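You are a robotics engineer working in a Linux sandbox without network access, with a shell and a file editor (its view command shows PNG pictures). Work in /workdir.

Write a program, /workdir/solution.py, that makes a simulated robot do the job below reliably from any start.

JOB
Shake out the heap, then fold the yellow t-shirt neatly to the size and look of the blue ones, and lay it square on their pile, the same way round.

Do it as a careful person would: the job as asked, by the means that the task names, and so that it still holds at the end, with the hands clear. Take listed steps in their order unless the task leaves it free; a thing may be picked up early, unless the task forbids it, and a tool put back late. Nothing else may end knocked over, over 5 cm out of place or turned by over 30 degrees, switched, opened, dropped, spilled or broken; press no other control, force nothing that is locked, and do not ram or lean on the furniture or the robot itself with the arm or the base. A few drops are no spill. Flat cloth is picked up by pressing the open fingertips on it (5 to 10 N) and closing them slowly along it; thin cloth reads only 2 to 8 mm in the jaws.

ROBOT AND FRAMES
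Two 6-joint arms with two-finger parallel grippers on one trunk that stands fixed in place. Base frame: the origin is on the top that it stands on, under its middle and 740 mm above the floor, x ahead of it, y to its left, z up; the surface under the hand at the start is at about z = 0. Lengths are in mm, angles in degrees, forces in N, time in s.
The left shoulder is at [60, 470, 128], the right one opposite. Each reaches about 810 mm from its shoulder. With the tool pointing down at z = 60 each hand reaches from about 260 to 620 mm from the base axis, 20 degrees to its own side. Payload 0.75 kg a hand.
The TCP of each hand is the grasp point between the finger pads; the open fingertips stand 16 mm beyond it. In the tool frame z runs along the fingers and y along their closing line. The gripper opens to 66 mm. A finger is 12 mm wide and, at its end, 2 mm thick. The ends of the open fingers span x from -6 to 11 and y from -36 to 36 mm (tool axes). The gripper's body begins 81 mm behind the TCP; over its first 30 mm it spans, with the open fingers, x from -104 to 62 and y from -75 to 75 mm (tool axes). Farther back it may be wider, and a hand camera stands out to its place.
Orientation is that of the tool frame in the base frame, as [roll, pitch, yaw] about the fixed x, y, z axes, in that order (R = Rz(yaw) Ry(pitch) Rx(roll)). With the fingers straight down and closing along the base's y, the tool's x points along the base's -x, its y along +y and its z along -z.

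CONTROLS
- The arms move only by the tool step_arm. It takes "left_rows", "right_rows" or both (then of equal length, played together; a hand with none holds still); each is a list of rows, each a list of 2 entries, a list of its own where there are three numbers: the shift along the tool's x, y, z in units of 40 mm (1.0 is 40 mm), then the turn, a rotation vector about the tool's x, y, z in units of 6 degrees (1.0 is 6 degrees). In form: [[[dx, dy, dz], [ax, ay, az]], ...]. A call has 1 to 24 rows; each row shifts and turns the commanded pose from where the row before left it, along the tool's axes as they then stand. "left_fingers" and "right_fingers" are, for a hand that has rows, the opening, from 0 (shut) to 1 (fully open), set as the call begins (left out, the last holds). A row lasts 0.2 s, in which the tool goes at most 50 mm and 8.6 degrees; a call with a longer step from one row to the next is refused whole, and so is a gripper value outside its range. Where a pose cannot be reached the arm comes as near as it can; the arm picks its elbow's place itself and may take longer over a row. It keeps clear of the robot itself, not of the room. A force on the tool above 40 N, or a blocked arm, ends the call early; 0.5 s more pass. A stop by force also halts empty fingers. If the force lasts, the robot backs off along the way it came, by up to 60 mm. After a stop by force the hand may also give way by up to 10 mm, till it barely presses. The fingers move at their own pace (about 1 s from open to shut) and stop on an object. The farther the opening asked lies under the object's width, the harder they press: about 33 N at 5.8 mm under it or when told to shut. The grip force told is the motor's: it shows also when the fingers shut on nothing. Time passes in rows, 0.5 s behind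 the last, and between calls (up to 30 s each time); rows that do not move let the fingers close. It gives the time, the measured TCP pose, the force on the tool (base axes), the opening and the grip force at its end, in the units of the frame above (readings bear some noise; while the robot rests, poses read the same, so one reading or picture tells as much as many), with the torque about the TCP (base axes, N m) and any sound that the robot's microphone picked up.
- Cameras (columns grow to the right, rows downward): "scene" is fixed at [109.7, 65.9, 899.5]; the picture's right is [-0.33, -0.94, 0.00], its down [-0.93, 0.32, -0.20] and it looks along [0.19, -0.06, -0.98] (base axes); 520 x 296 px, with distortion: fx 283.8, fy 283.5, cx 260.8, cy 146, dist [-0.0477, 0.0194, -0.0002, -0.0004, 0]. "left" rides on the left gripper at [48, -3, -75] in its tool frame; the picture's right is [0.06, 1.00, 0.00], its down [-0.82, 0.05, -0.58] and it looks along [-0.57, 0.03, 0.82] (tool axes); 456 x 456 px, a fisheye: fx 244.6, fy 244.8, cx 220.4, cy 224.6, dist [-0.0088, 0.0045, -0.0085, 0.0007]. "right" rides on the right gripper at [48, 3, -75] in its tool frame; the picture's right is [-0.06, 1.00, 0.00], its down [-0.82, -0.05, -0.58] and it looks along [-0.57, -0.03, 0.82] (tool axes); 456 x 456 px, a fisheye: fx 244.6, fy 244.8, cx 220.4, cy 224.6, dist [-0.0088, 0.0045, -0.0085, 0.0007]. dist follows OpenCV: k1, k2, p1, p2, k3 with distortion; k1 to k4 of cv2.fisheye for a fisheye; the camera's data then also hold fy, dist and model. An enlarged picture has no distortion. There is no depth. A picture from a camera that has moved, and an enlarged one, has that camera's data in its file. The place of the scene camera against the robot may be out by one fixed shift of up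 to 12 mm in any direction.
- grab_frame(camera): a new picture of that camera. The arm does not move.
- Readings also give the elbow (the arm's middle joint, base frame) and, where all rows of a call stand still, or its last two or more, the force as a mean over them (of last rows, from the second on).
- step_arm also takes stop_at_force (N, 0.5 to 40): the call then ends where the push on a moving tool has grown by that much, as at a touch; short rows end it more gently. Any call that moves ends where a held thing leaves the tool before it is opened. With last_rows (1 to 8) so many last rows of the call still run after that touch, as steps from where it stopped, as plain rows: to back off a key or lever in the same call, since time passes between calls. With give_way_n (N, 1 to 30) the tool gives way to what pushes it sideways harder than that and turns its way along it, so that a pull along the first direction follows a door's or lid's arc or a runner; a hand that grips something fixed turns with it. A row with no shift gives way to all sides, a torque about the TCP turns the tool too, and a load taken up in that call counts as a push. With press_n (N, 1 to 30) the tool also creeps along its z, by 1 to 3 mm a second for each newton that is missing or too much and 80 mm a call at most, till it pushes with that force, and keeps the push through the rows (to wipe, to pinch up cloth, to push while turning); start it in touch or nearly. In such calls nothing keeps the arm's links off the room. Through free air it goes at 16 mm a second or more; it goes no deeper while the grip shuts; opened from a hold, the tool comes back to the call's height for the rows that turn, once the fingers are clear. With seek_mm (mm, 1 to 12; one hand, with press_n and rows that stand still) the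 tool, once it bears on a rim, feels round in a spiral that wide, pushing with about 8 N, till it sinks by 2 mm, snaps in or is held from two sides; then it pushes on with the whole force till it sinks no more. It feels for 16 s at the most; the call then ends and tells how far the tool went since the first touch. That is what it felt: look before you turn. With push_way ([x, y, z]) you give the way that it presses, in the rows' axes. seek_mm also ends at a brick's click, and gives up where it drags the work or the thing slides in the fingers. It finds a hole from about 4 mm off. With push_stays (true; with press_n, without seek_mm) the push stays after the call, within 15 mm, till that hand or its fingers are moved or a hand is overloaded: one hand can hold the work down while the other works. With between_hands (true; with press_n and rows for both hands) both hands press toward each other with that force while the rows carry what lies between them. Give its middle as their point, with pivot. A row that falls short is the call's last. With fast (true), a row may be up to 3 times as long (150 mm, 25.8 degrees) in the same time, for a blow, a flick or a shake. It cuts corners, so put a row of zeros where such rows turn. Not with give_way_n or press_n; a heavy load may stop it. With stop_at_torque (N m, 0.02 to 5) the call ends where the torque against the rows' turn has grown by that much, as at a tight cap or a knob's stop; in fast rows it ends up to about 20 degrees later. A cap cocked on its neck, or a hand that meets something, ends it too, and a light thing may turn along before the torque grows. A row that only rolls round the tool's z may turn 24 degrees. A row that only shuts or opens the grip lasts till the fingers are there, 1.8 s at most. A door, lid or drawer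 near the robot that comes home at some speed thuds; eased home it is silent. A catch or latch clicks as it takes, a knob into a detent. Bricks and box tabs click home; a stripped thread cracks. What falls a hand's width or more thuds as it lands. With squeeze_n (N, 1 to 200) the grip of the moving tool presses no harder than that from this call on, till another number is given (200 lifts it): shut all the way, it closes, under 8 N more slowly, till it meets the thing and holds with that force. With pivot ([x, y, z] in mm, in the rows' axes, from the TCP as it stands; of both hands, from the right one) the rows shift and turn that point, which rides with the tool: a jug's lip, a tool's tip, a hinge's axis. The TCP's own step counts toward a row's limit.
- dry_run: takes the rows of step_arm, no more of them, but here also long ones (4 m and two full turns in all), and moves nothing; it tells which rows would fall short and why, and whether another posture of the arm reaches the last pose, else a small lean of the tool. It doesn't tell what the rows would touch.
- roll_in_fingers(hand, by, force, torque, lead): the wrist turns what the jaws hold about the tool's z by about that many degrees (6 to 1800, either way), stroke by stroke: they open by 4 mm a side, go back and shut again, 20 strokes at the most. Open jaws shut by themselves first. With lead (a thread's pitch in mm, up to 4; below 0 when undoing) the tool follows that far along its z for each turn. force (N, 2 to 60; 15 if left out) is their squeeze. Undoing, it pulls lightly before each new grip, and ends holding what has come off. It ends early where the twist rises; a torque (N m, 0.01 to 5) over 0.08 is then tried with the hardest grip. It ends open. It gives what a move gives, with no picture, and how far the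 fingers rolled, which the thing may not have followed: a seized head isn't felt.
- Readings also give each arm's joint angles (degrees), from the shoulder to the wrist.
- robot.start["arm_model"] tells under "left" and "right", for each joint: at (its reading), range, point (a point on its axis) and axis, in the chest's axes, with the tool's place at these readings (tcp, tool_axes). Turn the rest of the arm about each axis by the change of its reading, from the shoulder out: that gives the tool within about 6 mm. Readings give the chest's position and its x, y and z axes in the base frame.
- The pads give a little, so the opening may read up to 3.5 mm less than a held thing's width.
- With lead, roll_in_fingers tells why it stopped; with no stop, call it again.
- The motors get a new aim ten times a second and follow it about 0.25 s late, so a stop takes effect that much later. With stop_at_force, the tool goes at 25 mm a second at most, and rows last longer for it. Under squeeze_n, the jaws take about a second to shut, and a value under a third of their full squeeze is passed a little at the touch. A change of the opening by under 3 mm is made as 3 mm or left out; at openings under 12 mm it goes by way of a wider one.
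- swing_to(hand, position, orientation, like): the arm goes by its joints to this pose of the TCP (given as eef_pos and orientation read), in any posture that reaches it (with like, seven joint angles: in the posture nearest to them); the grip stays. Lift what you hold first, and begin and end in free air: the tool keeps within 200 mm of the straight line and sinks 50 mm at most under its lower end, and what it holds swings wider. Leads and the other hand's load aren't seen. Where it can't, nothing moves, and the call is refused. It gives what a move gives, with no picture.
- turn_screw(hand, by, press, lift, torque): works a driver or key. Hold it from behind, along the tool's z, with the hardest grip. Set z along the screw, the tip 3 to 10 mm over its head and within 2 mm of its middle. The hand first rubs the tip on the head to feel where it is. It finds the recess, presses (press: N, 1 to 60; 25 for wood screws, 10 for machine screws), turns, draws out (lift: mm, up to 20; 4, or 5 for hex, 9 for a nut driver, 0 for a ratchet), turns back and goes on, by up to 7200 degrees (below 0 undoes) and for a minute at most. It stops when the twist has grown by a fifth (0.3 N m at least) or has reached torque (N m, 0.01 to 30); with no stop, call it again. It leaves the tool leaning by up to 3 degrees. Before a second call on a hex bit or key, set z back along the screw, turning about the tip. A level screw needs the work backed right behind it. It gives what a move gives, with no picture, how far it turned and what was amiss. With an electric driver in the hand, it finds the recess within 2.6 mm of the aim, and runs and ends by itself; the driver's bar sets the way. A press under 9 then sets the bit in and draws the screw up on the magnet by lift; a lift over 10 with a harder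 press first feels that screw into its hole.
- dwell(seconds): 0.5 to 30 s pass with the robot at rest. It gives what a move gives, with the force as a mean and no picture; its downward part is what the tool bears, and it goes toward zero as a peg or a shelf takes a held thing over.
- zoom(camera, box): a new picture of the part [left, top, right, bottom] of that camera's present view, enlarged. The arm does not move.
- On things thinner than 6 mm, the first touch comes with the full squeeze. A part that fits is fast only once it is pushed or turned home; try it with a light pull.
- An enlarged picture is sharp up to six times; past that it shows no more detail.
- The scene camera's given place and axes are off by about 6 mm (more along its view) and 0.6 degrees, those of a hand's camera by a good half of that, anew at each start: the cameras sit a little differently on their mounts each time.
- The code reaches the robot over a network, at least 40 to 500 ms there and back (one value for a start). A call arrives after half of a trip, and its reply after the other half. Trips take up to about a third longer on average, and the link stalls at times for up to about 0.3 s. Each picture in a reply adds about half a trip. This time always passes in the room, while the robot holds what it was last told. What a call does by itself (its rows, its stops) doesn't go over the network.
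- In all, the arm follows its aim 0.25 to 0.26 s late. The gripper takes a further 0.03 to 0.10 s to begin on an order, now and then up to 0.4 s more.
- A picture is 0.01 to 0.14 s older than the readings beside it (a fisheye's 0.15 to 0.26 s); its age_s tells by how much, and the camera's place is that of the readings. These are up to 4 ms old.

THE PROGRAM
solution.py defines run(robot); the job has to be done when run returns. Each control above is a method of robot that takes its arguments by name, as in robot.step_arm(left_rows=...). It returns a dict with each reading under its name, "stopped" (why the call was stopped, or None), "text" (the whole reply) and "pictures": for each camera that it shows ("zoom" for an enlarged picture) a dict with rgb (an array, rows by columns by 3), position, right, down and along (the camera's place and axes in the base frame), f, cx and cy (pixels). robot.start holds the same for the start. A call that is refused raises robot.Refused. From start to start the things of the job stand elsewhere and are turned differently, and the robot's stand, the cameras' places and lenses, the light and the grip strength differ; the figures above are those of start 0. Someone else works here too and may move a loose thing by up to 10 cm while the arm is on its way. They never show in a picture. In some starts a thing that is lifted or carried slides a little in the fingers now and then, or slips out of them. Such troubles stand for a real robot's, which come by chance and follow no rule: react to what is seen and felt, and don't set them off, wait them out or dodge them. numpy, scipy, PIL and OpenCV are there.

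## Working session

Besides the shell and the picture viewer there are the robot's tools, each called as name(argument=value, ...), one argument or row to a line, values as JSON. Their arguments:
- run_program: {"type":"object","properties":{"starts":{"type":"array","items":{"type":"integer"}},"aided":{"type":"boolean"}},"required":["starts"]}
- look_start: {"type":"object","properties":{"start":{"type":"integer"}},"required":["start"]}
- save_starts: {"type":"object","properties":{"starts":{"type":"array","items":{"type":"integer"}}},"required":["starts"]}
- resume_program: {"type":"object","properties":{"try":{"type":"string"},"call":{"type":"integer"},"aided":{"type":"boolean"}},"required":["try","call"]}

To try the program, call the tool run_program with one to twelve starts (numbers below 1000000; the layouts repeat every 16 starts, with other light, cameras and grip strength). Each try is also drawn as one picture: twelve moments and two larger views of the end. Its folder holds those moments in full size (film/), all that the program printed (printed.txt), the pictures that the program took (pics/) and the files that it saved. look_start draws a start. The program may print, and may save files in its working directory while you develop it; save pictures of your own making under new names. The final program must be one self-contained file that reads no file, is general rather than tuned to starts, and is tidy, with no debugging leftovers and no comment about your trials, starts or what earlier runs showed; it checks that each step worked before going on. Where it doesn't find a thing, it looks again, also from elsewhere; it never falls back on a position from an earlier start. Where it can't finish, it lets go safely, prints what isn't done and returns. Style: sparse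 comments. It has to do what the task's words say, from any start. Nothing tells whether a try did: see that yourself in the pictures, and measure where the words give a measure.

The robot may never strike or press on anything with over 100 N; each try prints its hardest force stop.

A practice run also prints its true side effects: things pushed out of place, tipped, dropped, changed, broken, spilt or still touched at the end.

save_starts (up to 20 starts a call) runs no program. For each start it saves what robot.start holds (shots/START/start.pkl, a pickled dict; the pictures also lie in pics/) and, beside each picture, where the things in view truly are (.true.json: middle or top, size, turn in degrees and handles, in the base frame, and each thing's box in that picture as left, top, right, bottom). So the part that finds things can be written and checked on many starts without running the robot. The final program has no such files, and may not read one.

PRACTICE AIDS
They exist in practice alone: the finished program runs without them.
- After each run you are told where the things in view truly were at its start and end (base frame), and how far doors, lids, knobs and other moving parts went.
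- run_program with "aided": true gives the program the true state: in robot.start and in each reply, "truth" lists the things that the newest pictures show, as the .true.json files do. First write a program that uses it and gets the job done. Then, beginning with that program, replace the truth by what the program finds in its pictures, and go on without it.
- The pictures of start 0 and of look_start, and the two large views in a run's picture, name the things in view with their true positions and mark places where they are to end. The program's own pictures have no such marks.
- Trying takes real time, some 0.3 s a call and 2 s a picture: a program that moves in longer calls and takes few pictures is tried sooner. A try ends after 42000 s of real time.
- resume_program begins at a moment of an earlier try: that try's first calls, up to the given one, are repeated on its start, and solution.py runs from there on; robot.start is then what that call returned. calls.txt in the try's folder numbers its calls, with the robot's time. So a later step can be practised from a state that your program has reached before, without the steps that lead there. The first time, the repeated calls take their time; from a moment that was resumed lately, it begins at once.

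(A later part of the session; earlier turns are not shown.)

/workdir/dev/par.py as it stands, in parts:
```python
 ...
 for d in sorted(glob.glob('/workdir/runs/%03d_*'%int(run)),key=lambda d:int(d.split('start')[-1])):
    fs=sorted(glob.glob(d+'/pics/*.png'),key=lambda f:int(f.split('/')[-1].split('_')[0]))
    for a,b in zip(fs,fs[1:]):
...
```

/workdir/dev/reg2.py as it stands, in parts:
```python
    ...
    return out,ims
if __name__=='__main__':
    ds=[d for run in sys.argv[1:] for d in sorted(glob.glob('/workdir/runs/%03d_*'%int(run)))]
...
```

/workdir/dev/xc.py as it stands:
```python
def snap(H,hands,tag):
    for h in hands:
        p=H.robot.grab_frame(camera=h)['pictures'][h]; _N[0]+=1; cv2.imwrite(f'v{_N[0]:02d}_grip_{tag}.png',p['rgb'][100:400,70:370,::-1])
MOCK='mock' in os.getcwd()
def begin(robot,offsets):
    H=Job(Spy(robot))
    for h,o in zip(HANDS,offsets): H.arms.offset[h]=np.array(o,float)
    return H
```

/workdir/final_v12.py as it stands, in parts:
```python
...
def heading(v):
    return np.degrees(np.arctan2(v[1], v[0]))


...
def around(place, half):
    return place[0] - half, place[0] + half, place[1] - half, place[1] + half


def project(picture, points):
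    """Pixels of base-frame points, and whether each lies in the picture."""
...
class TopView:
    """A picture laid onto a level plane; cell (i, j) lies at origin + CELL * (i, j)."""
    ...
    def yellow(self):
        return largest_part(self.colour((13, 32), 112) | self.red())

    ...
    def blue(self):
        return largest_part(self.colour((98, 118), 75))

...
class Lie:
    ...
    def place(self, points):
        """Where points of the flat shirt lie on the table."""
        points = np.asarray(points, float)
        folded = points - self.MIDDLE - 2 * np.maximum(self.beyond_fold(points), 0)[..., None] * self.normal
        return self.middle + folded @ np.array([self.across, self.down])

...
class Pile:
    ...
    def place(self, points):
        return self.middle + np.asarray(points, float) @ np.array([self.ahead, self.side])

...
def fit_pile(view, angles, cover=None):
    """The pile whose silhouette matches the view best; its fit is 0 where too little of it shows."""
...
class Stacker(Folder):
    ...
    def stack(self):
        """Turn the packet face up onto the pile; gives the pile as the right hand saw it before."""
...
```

View /workdir/tmp/n.png

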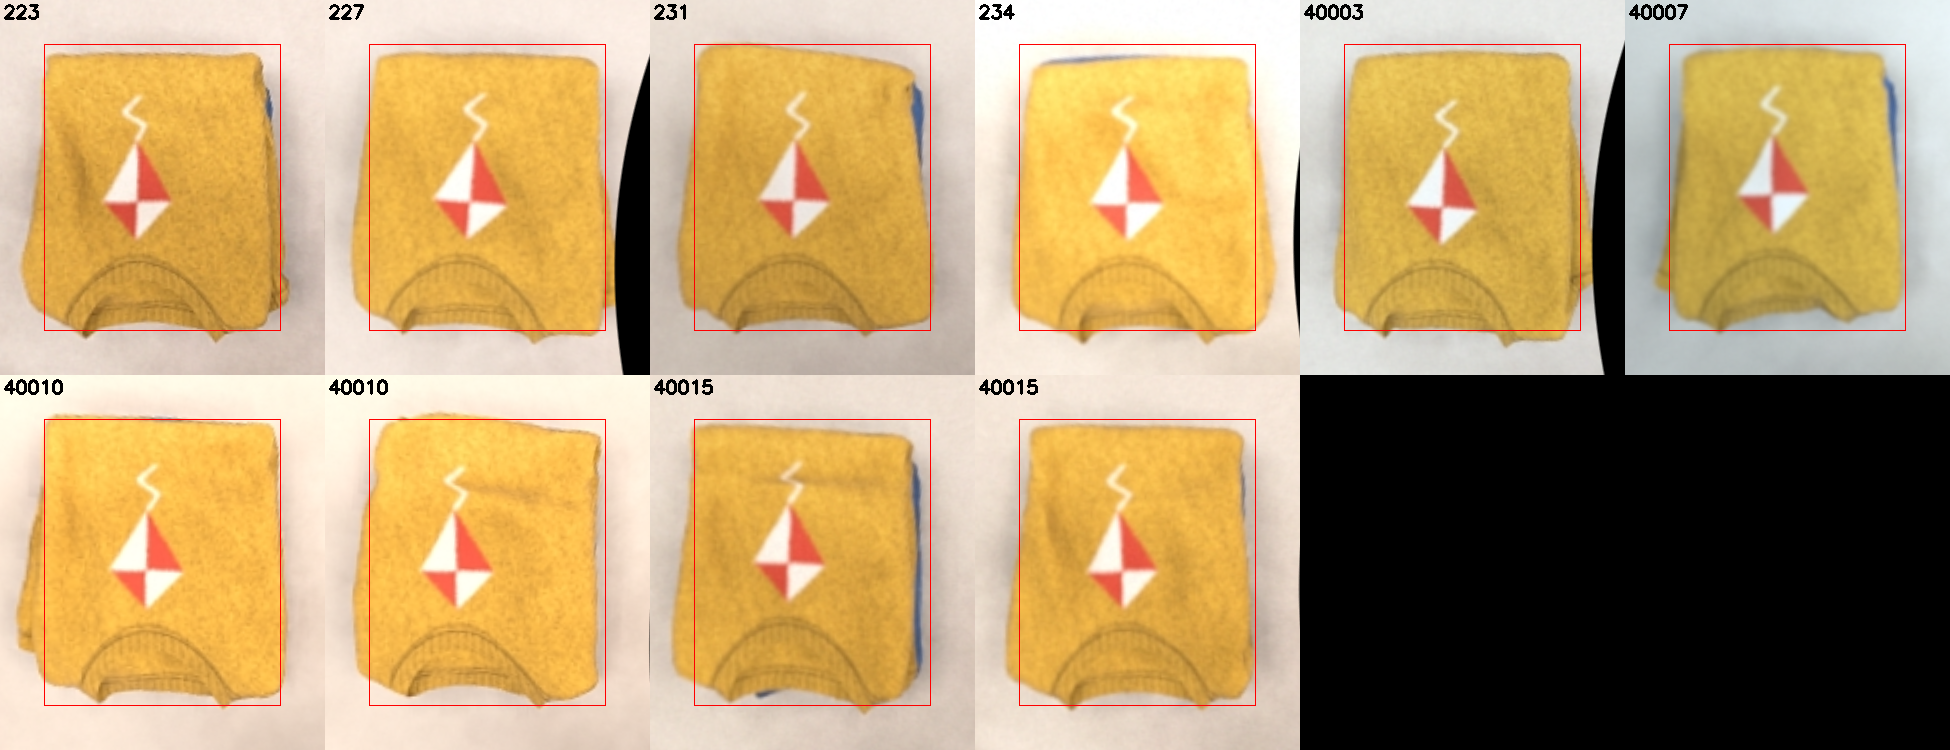

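View /workdir/tmp/m.png

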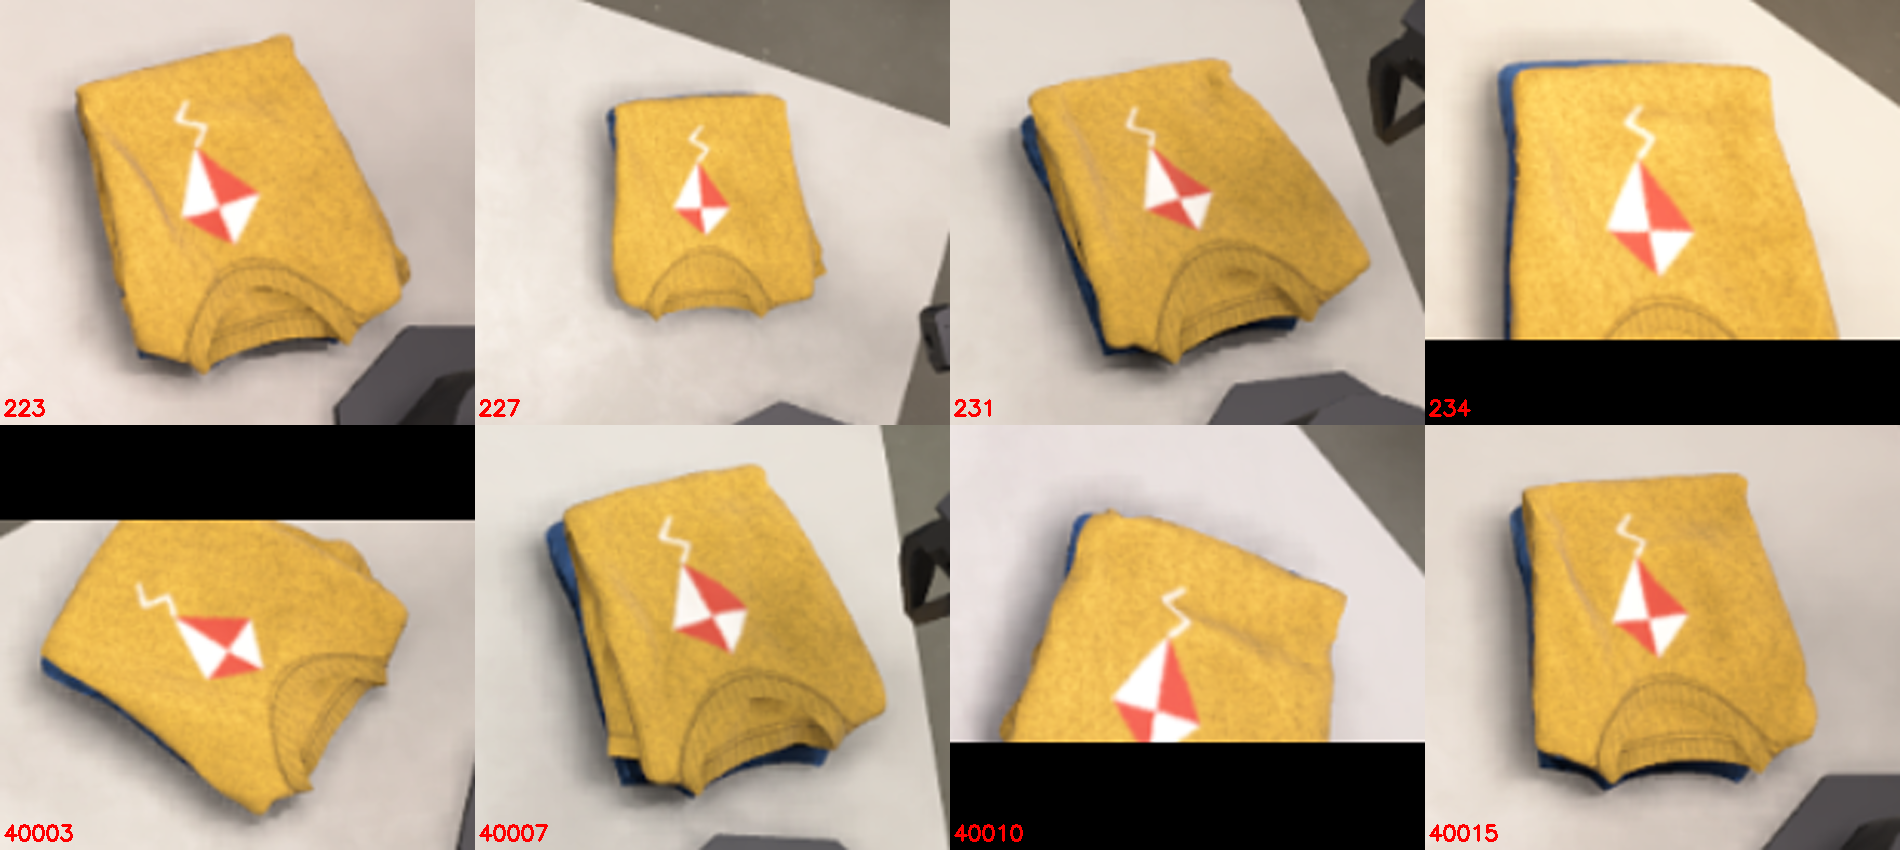

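```bash
cd /workdir && cat dev/judge.py; ls runs/058_start40003 runs/058_start40003/film; ls runs/058_start40003/pics | tail -30; tail -32 runs/058_start40003/calls.txt | cut -c1-160
```

```text
import sys,glob,json,cv2,numpy as np
exec(open('/workdir/final_v12.py').read())
def load(f):
    p=json.load(open(f[:-3]+'json')); p['rgb']=cv2.imread(f)[...,::-1].copy(); return p
ims=[];A=[]
for run in sys.argv[1:]:
 for d in sorted(glob.glob('/workdir/runs/%03d_*'%int(run)),key=lambda d:int(d.split('start')[-1])):
    s=int(d.split('start')[-1]); P=None
    for b in sorted(glob.glob(d+'/pics/*right.png'),key=lambda f:int(f.split('/')[-1].split('_')[0])):
        q=json.load(open(b[:-3]+'json')); pos=q['position']
        if pos[2]<400 or abs(heading(q['along'])-90)>45: continue
        p=load(b); w=TopView(p,around(pos,260),52.); y=w.yellow(); v=TopView(p,around(pos,260),34.)
        if v.blue().sum()*4>25000: P=fit_pile(v,[heading(q['along'])-90]); continue
        if P is None: continue
        pts=w.places[y]; F=flaws(pts,w.places[w.red()&y],P); loc=P.locate(pts); e=np.array([loc.min(0),loc.max(0)])-NEAT_BOUNDS
        A.append([s,P.fit*100,*np.ptp(loc,axis=0),*e.T.ravel(),*P.locate(w.places[w.red()&y].mean(0)),*np.array(list(F.values()))*100])
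        g=np.stack(np.meshgrid(np.arange(150,-150,-0.8),np.arange(130,-130,-0.8),indexing='ij'),-1); G=P.place(g)
        u,t,_=project(p,np.dstack([G,np.full(G.shape[:2],52.)])); im=cv2.remap(p['rgb'],u.astype('f4'),t.astype('f4'),cv2.INTER_LINEAR)[...,::-1].copy()
        cv2.rectangle(im,(int((130-94.5)/.8),int((150-114.5)/.8)),(int((130+94.5)/.8),int((150+114.5)/.8)),(0,0,255),1); cv2.putText(im,str(s),(3,18),0,0.6,(0,0,0),2); ims.append(im); P=None
np.set_printoptions(suppress=True,linewidth=200); A=np.array(A); print('start fit L W back front right left printx printy | edges size square askew bulge collar print'); print(A.round().astype(int)); print(A.mean(0).round(1)); print(A.std(0).round(1))
while len(ims)%6: ims.append(ims[0]*0)
cv2.imwrite('/workdir/tmp/n.png',np.vstack([np.hstack(ims[i:i+6]) for i in range(0,len(ims),6)]))
runs/058_start40003:
calls.txt
film
film.png
pics
printed.txt
solution.py

runs/058_start40003/film:
00_0s.png
01_14s.png
02_33s.png
03_52s.png
04_69s.png
05_88s.png
06_99s.png
07_123s.png
08_145s.png
09_173s.png
10_206s.png
11_238s.png
111_zoom.json
111_zoom.png
113_zoom.json
113_zoom.png
119_zoom.json
119_zoom.png
121_right.json
121_right.png
124_zoom.json
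124_zoom.png
126_left.json
126_left.png
127_right.json
127_right.png
135_zoom.json
135_zoom.png
137_zoom.json
137_zoom.png
144_right.json
144_right.png
148_right.json
148_right.png
150_zoom.json
150_zoom.png
151_zoom.json
151_zoom.png
153_zoom.json
153_zoom.png
159_zoom.json
159_zoom.png
98 184.2 s zoom
99 187.8 s step_arm
100 188.0 s grab_frame
101 188.3 s grab_frame
102 189.9 s step_arm
103 191.4 s step_arm
104 192.7 s step_arm
105 194.3 s step_arm
106 196.6 s step_arm
107 200.9 s step_arm
108 201.1 s zoom
109 204.4 s step_arm
110 204.6 s zoom
111 206.2 s step_arm
112 207.6 s step_arm
113 209.0 s step_arm
114 212.7 s step_arm
115 215.6 s step_arm
116 215.8 s grab_frame
117 218.3 s step_arm
118 221.2 s step_arm
119 221.4 s grab_frame
120 223.9 s step_arm
121 224.1 s zoom
122 224.4 s zoom
123 227.8 s step_arm
124 228.0 s zoom
125 230.1 s step_arm
126 233.0 s step_arm
127 234.4 s step_arm
128 237.3 s step_arm
129 237.6 s zoom
```

```bash
cd /workdir && cat dev/lap.py | head -60; cat dev/last.py; cat dev/build.sh; cat dev/devlog.py | head -80
```

```text
import sys,glob,re,numpy as np,ast
for run in sys.argv[1:]:
  for d in sorted(glob.glob('/workdir/runs/%03d_*'%int(run)),key=lambda d:int(d.split('start')[-1])):
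    L=open(d+'/log.txt').read().split('\n')
    for i,l in enumerate(L):
        if ' lie ' in l and 'truth' in L[i+1]: lie=l.split(' True')[0]; T0=ast.literal_eval(L[i+1].split('truth ')[1])
        if ' strip ' in l and 'truth' in L[i+1]:
            T=ast.literal_eval(L[i+1].split('truth ')[1]); C=np.array(T['corners']); h=C[np.argsort(C[:,1])[:2]]; c=h.mean(0)
            O=np.array(T['own_corners'])[:2]; O0=np.array(T0['own_corners'])[:2]; far=O0[:,0].argmax()
            w=next((re.search(r' w(\S+)',x).group(1) for x in L[i:i+9] if '5r P' in x),None)
            seam=int(l.split()[-1])
            print(run,d.split('start')[-1],lie[10:],'| hem w',abs(h[0,0]-h[1,0]),'seam',seam,'far corner',(O[far]-c)[:2].round(),'near corner',(O[1-far]-c)[:2].round(),'near before',(O0[1-far]-c)[:2].round(),'lap',O[1-far][0]-O[far][0],'grip',w)
import sys,glob,cv2,numpy as np
ims=[]
for d in sorted(glob.glob('/workdir/runs/%03d_*'%int(sys.argv[1])),key=lambda d:int(d.split('start')[-1])):
    im=cv2.imread(sorted(glob.glob(d+'/film/*.png'))[-1]); h=cv2.cvtColor(im,cv2.COLOR_BGR2HSV); y=(h[...,0]>13)&(h[...,0]<32)&(h[...,1]>130)
    r,c=np.median(np.argwhere(y),0).astype(int); im=np.pad(im,((90,90),(90,90),(0,0)))[r+5:r+175,c-5:c+185]
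    im=cv2.resize(im,None,fx=2.5,fy=2.5,interpolation=cv2.INTER_CUBIC); cv2.putText(im,d.split('start')[-1],(3,415),0,0.7,(0,0,255),2); ims.append(im)
while len(ims)%4: ims.append(ims[0]*0)
cv2.imwrite('/workdir/tmp/m.png',np.vstack([np.hstack(ims[i:i+4]) for i in range(0,len(ims),4)]))
#!/bin/bash
cd /workdir; cat src/a_head.py dev/devlog.py src/[b-y]_*.py dev/xc.py dev/$1.py > solution.py
import os,time,pickle
_LOG=open('log.txt','a'); _N=[0]; _REC=[]
START=int(os.getcwd().split('start')[-1])
def log(*a,view=None,marks=()):
    if view is not None:
        _N[0]+=1; im=view.rgb[...,::-1].copy(); im[~view.seen]//=3; k=2 if im.shape[0]<200 else 1
        im=cv2.resize(im,None,fx=k,fy=k)
        for m in marks:
            q=((np.atleast_2d(m)[:,:2]-view.origin)/CELL*k)[:,::-1].round().astype(int)
            if len(q)==1: cv2.circle(im,tuple(q[0].tolist()),3,(255,0,0),-1)
            else: cv2.polylines(im,[q],True,(255,0,0),1)
        cv2.imwrite(f'v{_N[0]:02d}_{a[0]}.png',im[::-1,::-1]); a=(f'<v{_N[0]:02d}>',)+a
    _LOG.write(' '.join(str(x) for x in a)+'\n'); _LOG.flush()
class Spy:
    def __init__(s,robot):
        s.robot=robot; s.start=robot.start; s.Refused=robot.Refused; s.n=0; s.truth=robot.start.get('truth'); s.t0=time.time(); s.last=dict(robot.start)
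    def __getattr__(s,name):
        f=getattr(s.robot,name)
        def call(**k):
            t=time.time(); r=f(**k); s.n+=1
            if r.get('truth'): s.truth=r['truth']
            if name=='step_arm':
                s.last=r; hs=[h for h in HANDS if h+'_rows' in k]
                o=f"  [{s.n} t={r['time_s']} +{time.time()-t:.0f}] {len(k[hs[0]+'_rows'])}r {'P' if 'press_n' in k else ''}{'F' if k.get('fast') else ''}"
                for h in hs: o+=f" {h[0].upper()}{np.round(r[h+'_eef_pos']).astype(int)} F{np.round(r[h+'_force']).astype(int)} w{r[h+'_grip_width']} g{r.get(h+'_grip_force')}"
                log(o, r['stopped'] or '')
            elif r.get('pictures'):
                _REC.append(dict(n=s.n,name=name,k=k,pic=next(iter(r['pictures'].values())),truth=r.get('truth'),v=_N[0],read={a:b for a,b in s.last.items() if 'eef' in a or 'orient' in a}))
                pickle.dump(_REC,open('rec.pkl','wb'))
            return r
        return call
    def blues(s): return [(np.round(t['centre']).tolist(),t['yaw']-90) for t in s.truth or [] if 'blue' in t['name']]
    def yellow(s):
        return next((t for t in s.truth or [] if 'yellow' in t['name']),None)
    def tell(s):
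        t=s.yellow()
        if t: log('    truth',{k:np.array(t[k]).astype(int if k!='lies_open' else float).tolist() for k in ('own_corners','neck','lies_open','top_z','corners') if k in t})
```

```bash
cd /workdir && cat > dev/sides.py <<'EOF'
import sys,glob,json,cv2,numpy as np
exec(open('/workdir/final_v12.py').read())
def load(f):
    p=json.load(open(f[:-3]+'json')); p['rgb']=cv2.imread(f)[...,::-1].copy(); return p
S=0.6
def rect(p,P,s,z=52.):
    g=np.stack(np.meshgrid(np.arange(140,-140,-S),np.arange(135,-135,-S),indexing='ij'),-1); G=P.place(g)
    u,t,_=project(p,np.dstack([G,np.full(G.shape[:2],z)])); im=cv2.remap(p['rgb'],u.astype('f4'),t.astype('f4'),cv2.INTER_CUBIC)[...,::-1].copy()
    for y in range(-130,131,10):
        c=int((135-y)/S); cv2.line(im,(c,im.shape[0]-(14 if y%50==0 else 7)),(c,im.shape[0]),(0,0,0),1)
    cv2.rectangle(im,(int((135-94.5)/S),int((140-114.5)/S)),(int((135+94.5)/S),int((140+114.5)/S)),(0,0,255),1); cv2.putText(im,str(s),(3,18),0,0.6,(0,0,0),2); return im
ims=[]
which=sys.argv[1]
for name in sys.argv[2:]:
  for d in sorted(glob.glob('/workdir/runs/'+name),key=lambda d:int(d.split('start')[-1])):
    s=int(d.split('start')[-1]); P=None; got=[]
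    for b in sorted(glob.glob(d+'/pics/*right.png'),key=lambda f:int(f.split('/')[-1].split('_')[0])):
        q=json.load(open(b[:-3]+'json')); pos=q['position']
        if pos[2]<400 or abs(heading(q['along'])-90)>45: continue
        p=load(b); v=TopView(p,around(pos,260),34.)
        if v.blue().sum()*4>25000: P=fit_pile(v,[heading(q['along'])-90]); got=[]; continue
        if P is not None: got.append(rect(p,P,s))
    ims+=[got[int(k)] for k in which]
while len(ims)%4: ims.append(ims[0]*0)
cv2.imwrite('/workdir/tmp/n.png',np.vstack([np.hstack(ims[i:i+4]) for i in range(0,len(ims),4)]))
EOF
python3 dev/sides.py 01 058_start223 058_start227 058_start40003 058_start40007
```

```text
(no output)
```

View /workdir/tmp/n.png

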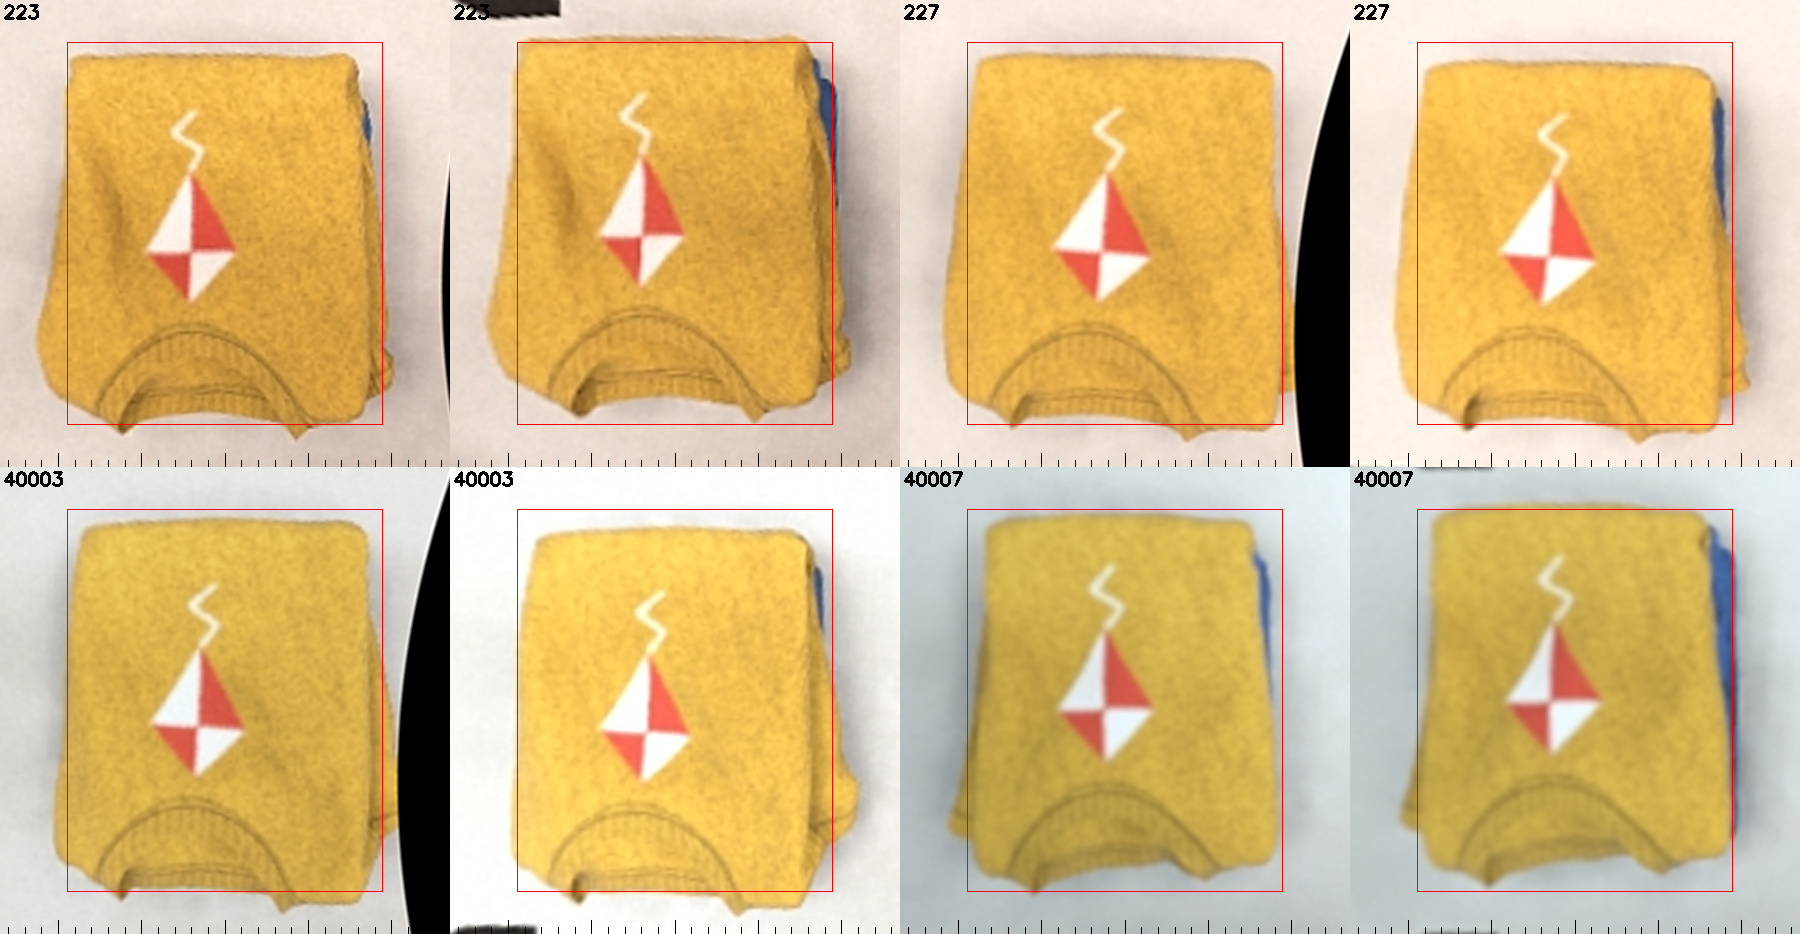

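```bash
cd /workdir && python3 dev/sides.py 1 '053_*' 058_start231 058_start234 058_start40010 058_start40015
```

```text
(no output)
```

View /workdir/tmp/n.png

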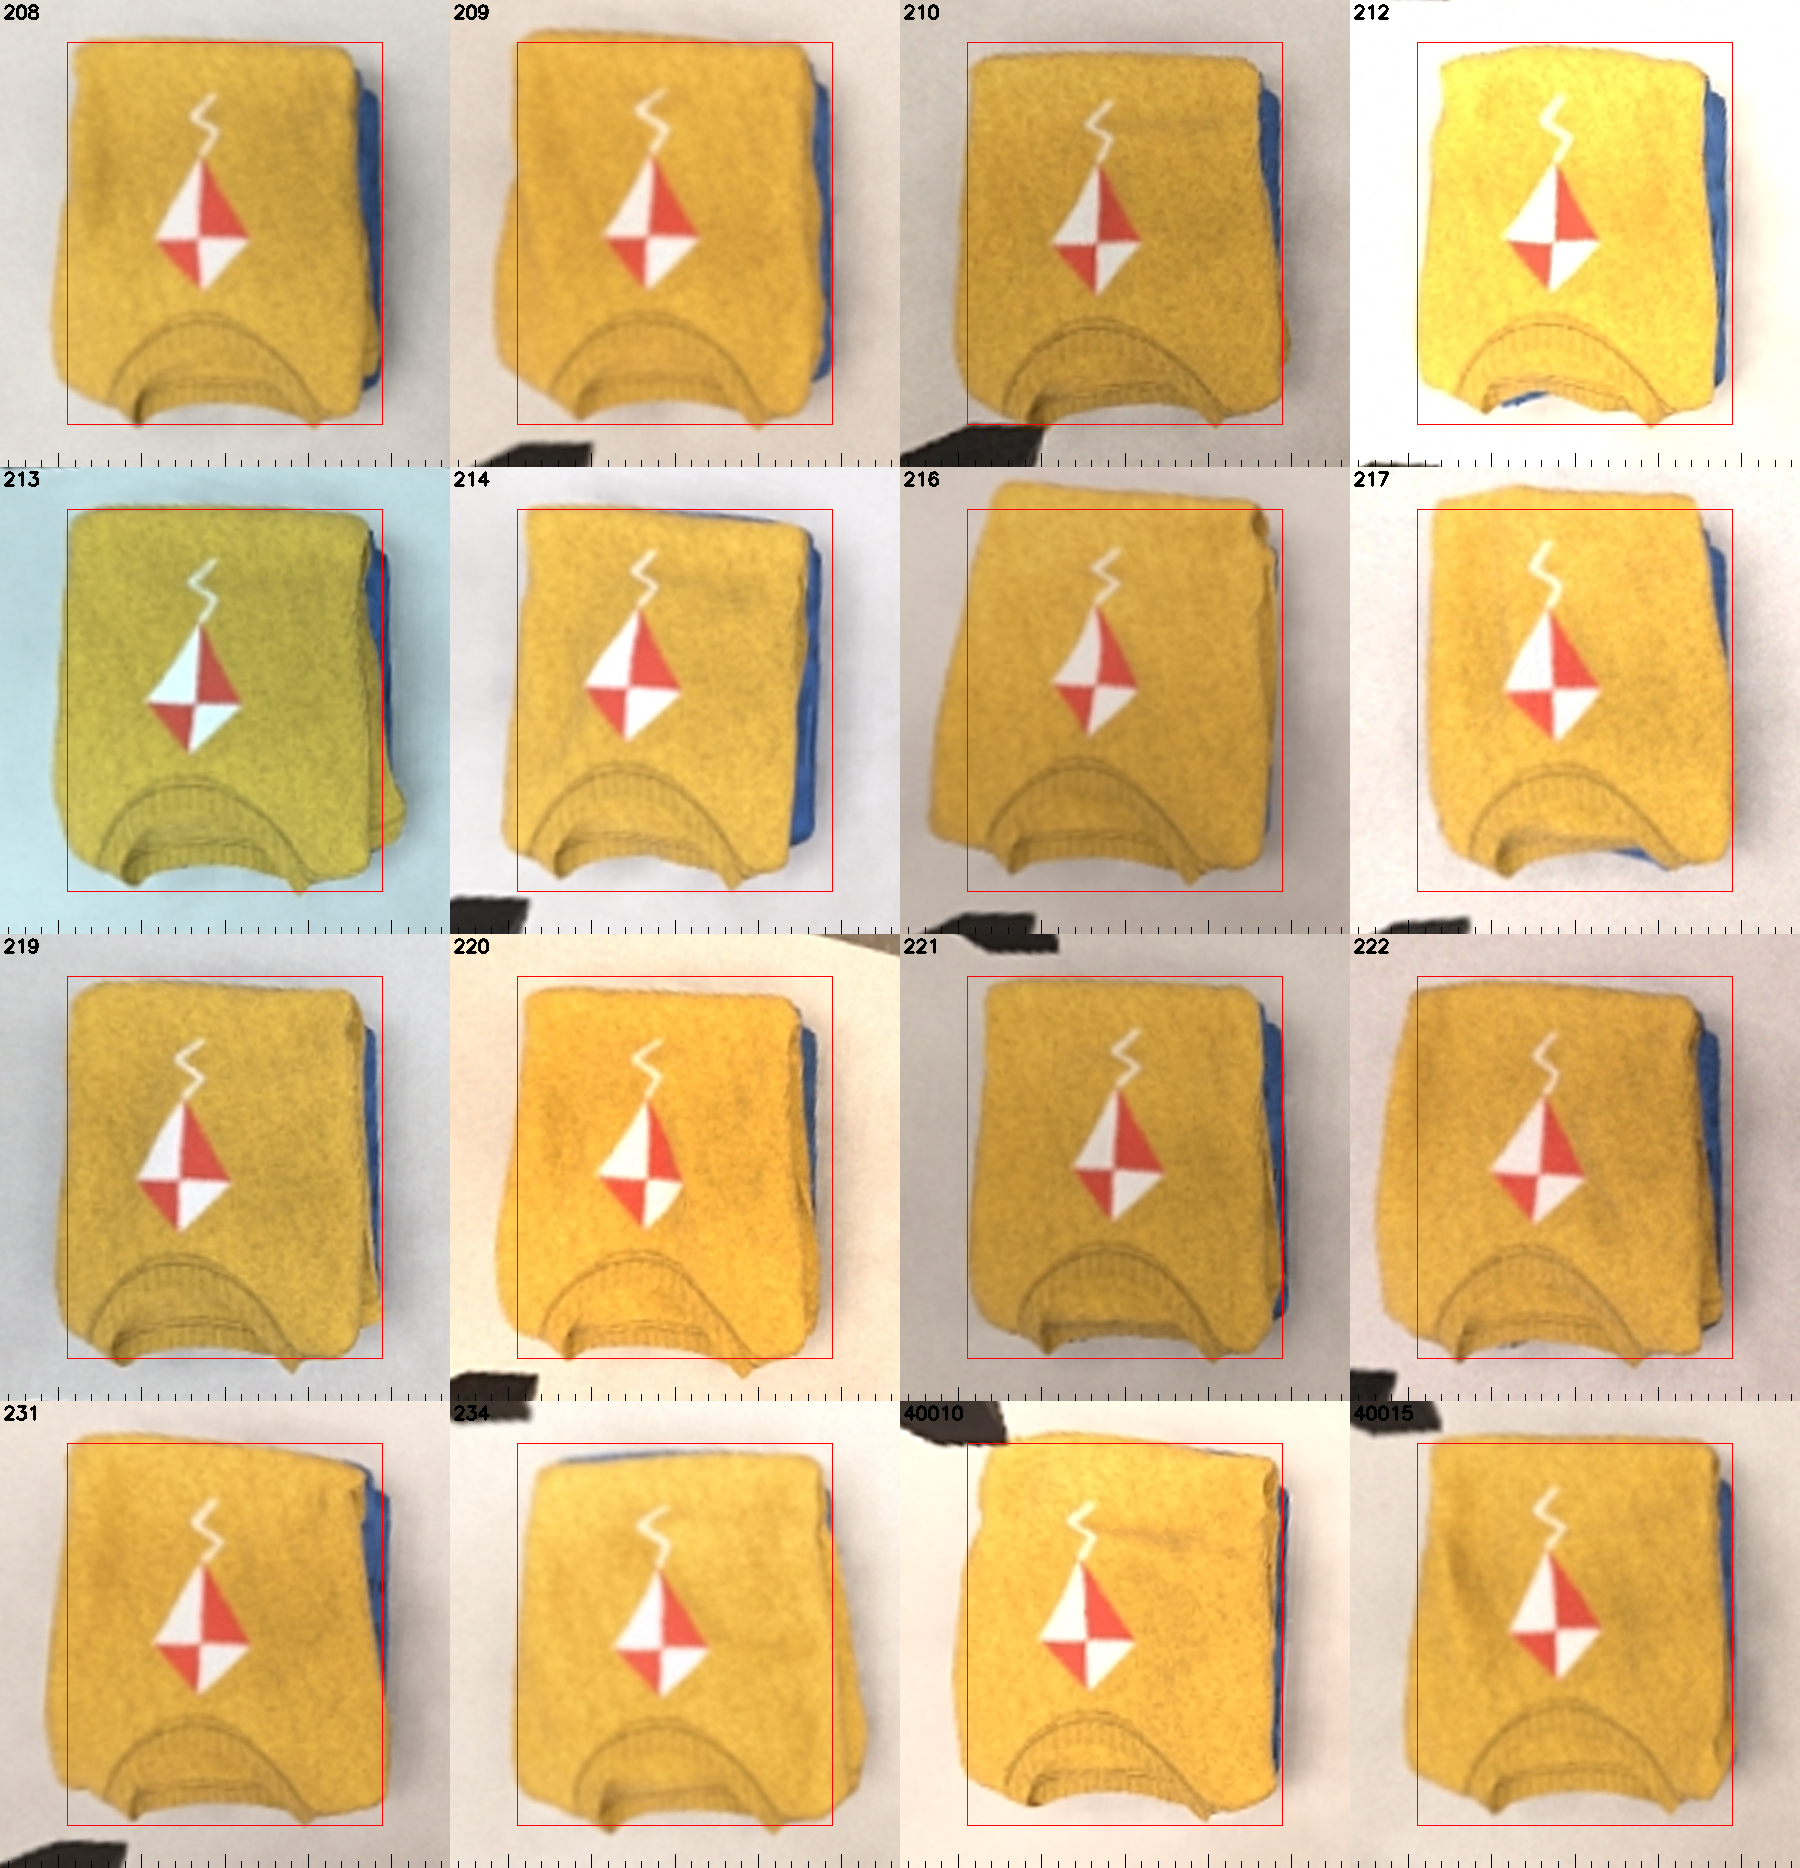

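```bash
cd /workdir && cat dev/zooms.py; cat dev/hem.py; ls runs/058_start40003/pics | grep png | sort -n | tr '\n' ' '; cat runs/058_start40003/pics/113_zoom.json; sed -n 60,100p runs/058_start40003/calls.txt
```

```text
import sys,glob,json,cv2,numpy as np
for f in sorted(glob.glob('/workdir/src/*.py')): exec(open(f).read())
d=glob.glob('/workdir/runs/%03d_*start%s'%(int(sys.argv[1]),sys.argv[2]))[0]; a,b=map(int,sys.argv[3:5]); k=float(sys.argv[5]) if len(sys.argv)>5 else 0.5
ims=[]; last=None
for f in sorted(glob.glob(d+'/pics/*_zoom.png'),key=lambda f:int(f.split('/')[-1].split('_')[0])):
    n=int(f.split('/')[-1].split('_')[0])
    if not a<=n<=b: continue
    p=json.load(open(f[:-3]+'json')); p['rgb']=cv2.imread(f)[...,::-1].copy(); v=TopView(p,(-20,580,-380,500),4.); y=v.yellow()
    if y.sum()<3000 or (last is not None and overlap(y&last[1],last[0]&v.seen)>0.93): continue
    last=(y,v.seen); im=cv2.resize(np.ascontiguousarray(v.rgb[::-1,::-1,::-1]),None,fx=k,fy=k,interpolation=cv2.INTER_AREA); cv2.putText(im,str(n),(3,14),0,0.5,(0,0,255),1); ims.append(im)
c=int(1990/ims[0].shape[1])
while len(ims)%c: ims.append(ims[0]*0)
cv2.imwrite('/workdir/tmp/n.png',np.vstack([np.hstack(ims[i:i+c]) for i in range(0,len(ims),c)]))
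import sys,glob,re,ast,numpy as np
for f in sorted(glob.glob('/workdir/src/*.py')): exec(open(f).read())
for run in sys.argv[1:]:
 for d in sorted(glob.glob('/workdir/runs/%03d_*'%int(run)),key=lambda d:int(d.split('start')[-1])):
    L=open(d+'/log.txt').read().split('\n'); tag=''; out=[]; P=None
    for l in L:
        m=re.match(r'<v\d+> (strip|dragged|half|held|laid)',l)
        if m: tag=m.group(1)
        if '> sight' in l and tag=='half': tag='hang'
        m=re.search(r'\[\(\[([-\d.]+), ([-\d.]+), 31.0\], ([-\d.]+)\)',l)
        if m: P=Pile(*map(float,m.groups()))
        if l.startswith('    truth') and tag:
            T=ast.literal_eval(l[10:]); C=np.array(T['own_corners'],float); N=np.array(T['neck'],float); K=np.array(T['corners'],float)
            if tag in('hang','laid'):
                c=np.c_[P.locate(C[:,:2]),C[:,2]]; n=P.locate(N[:2]); k=np.c_[P.locate(K[:,:2]),K[:,2]]
            else:
                F=Pile(*N[:2],heading(K[:,:2].mean(0)-N[:2])); c=np.c_[F.locate(C[:,:2]),C[:,2]]; n=None
            h=c[:2][np.argsort(c[:2,1])].round().astype(int).tolist()
            if tag=='laid': out.append(f"\n      laid hem {h} sleeves {c[2:].round().astype(int).tolist()} neck {n.round()} corners {k[:,:2].round().astype(int).tolist()} top {T['top_z']}")
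            elif tag!='held' and not (out and out[-1].startswith(tag)): out.append(f"{tag} {h}"+(f" neck {n.round()}" if n is not None else ''))
    print(d.split('start')[-1],*out)
000_left.png 000_right.png 000_scene.png 001_scene.png 003_zoom.png 004_zoom.png 007_left.png 019_zoom.png 021_right.png 039_zoom.png 041_left.png 042_right.png 059_zoom.png 061_left.png 062_right.png 077_zoom.png 080_left.png 081_right.png 093_zoom.png 096_left.png 097_right.png 104_zoom.png 110_zoom.png 111_zoom.png 113_zoom.png 119_zoom.png 121_right.png 124_zoom.png 126_left.png 127_right.png 135_zoom.png 137_zoom.png 144_right.png 148_right.png 150_zoom.png 151_zoom.png 153_zoom.png 159_zoom.png {"position": [95.1, 14.8, 858.9], "right": [-0.5053, -0.863, 0.0], "down": [-0.8563, 0.5014, -0.1237], "along": [0.1067, -0.0625, -0.9923], "f": 480.8, "cx": 177.6, "cy": 196.9, "age_s": 0.042}60 122.5 s step_arm
61 122.7 s grab_frame
62 123.0 s grab_frame
63 124.4 s step_arm
64 125.9 s step_arm
65 127.5 s step_arm
66 129.8 s step_arm
67 131.1 s step_arm
68 134.3 s step_arm
69 135.8 s step_arm
70 137.1 s step_arm
71 140.4 s step_arm
72 140.5 s zoom
73 144.5 s step_arm
74 144.7 s grab_frame
75 145.0 s grab_frame
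76 146.4 s step_arm
77 147.8 s step_arm
78 149.1 s step_arm
79 150.8 s step_arm
80 152.8 s step_arm
81 153.0 s zoom
82 156.4 s step_arm
83 157.8 s step_arm
84 159.3 s step_arm
85 163.8 s step_arm
86 163.9 s zoom
87 164.2 s zoom
88 167.9 s step_arm
89 168.1 s zoom
90 170.2 s step_arm
91 173.3 s step_arm
92 174.8 s step_arm
93 178.2 s step_arm
94 178.4 s zoom
95 181.4 s step_arm
96 181.5 s grab_frame
97 184.1 s step_arm
98 184.2 s zoom
99 187.8 s step_arm
100 188.0 s grab_frame
```

```bash
cd /workdir && cat > dev/stages.py <<'EOF'
import sys,glob,json,cv2,numpy as np
exec(open('/workdir/final_v12.py').read())
def load(f):
    p=json.load(open(f[:-3]+'json')); p['rgb']=cv2.imread(f)[...,::-1].copy(); return p
def num(f): return int(f.split('/')[-1].split('_')[0])
def stages(d):
    """last round's pictures: strip, dragged, packet, hand views at packet"""
    F=sorted(glob.glob(d+'/pics/*.png'),key=num)
    pairs=[i for i in range(3,len(F)-1) if F[i].endswith('left.png') and F[i+1].endswith('right.png') and num(F[i+1])==num(F[i])+1]
    out={}
    for i in pairs:
        z=[f for f in F[:i] if f.endswith('zoom.png')][-1]
        v=TopView(load(z)); pts=v.places[v.yellow()]
        ext=np.ptp(pts,axis=0)
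        later=[f for f in F[i:] if f.endswith('zoom.png') and num(f)>num(F[i])+4]
        if ext[0]<235 and ext[1]>330: out.update(strip=z,dragged=later[0],packet=later[1],striph=F[i:i+2])
        elif ext[0]<260 and ext[1]<270: out.update(hands=F[i:i+2],hang=later[0],land=later[1])
    return out
def top(f,area,z=4.,S=1.0):
    p=load(f); g=np.stack(np.meshgrid(np.arange(area[1],area[0],-S),np.arange(area[3],area[2],-S),indexing='ij'),-1)
    u,t,_=project(p,np.dstack([g,np.full(g.shape[:2],z)])); return cv2.remap(p['rgb'],u.astype('f4'),t.astype('f4'),cv2.INTER_CUBIC)[...,::-1].copy()
if __name__=='__main__':
    rows=[]
    for name in sys.argv[1:]:
        for d in sorted(glob.glob('/workdir/runs/'+name)):
            s=stages(d); r=[top(s['strip'],(130,450,-150,400)),top(s['dragged'],(130,450,-200,260)),top(s['packet'],(130,450,-90,250),10.)]
            r+=[cv2.resize(cv2.imread(f),(320,320)) for f in s['hands']]
            r=np.hstack(r); cv2.putText(r,d.split('start')[-1],(3,18),0,0.6,(0,0,255),2); rows.append(r)
    cv2.imwrite('/workdir/tmp/n.png',np.vstack(rows))
EOF
python3 dev/stages.py 058_start40003 053_start213 058_start227 058_start223 058_start40007
```

```text
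Traceback (most recent call last):
  File "/workdir/dev/stages.py", line 27, in <module>
    r+=[cv2.resize(cv2.imread(f),(320,320)) for f in s['hands']]
                                                     ~^^^^^^^^^
KeyError: 'hands'
```

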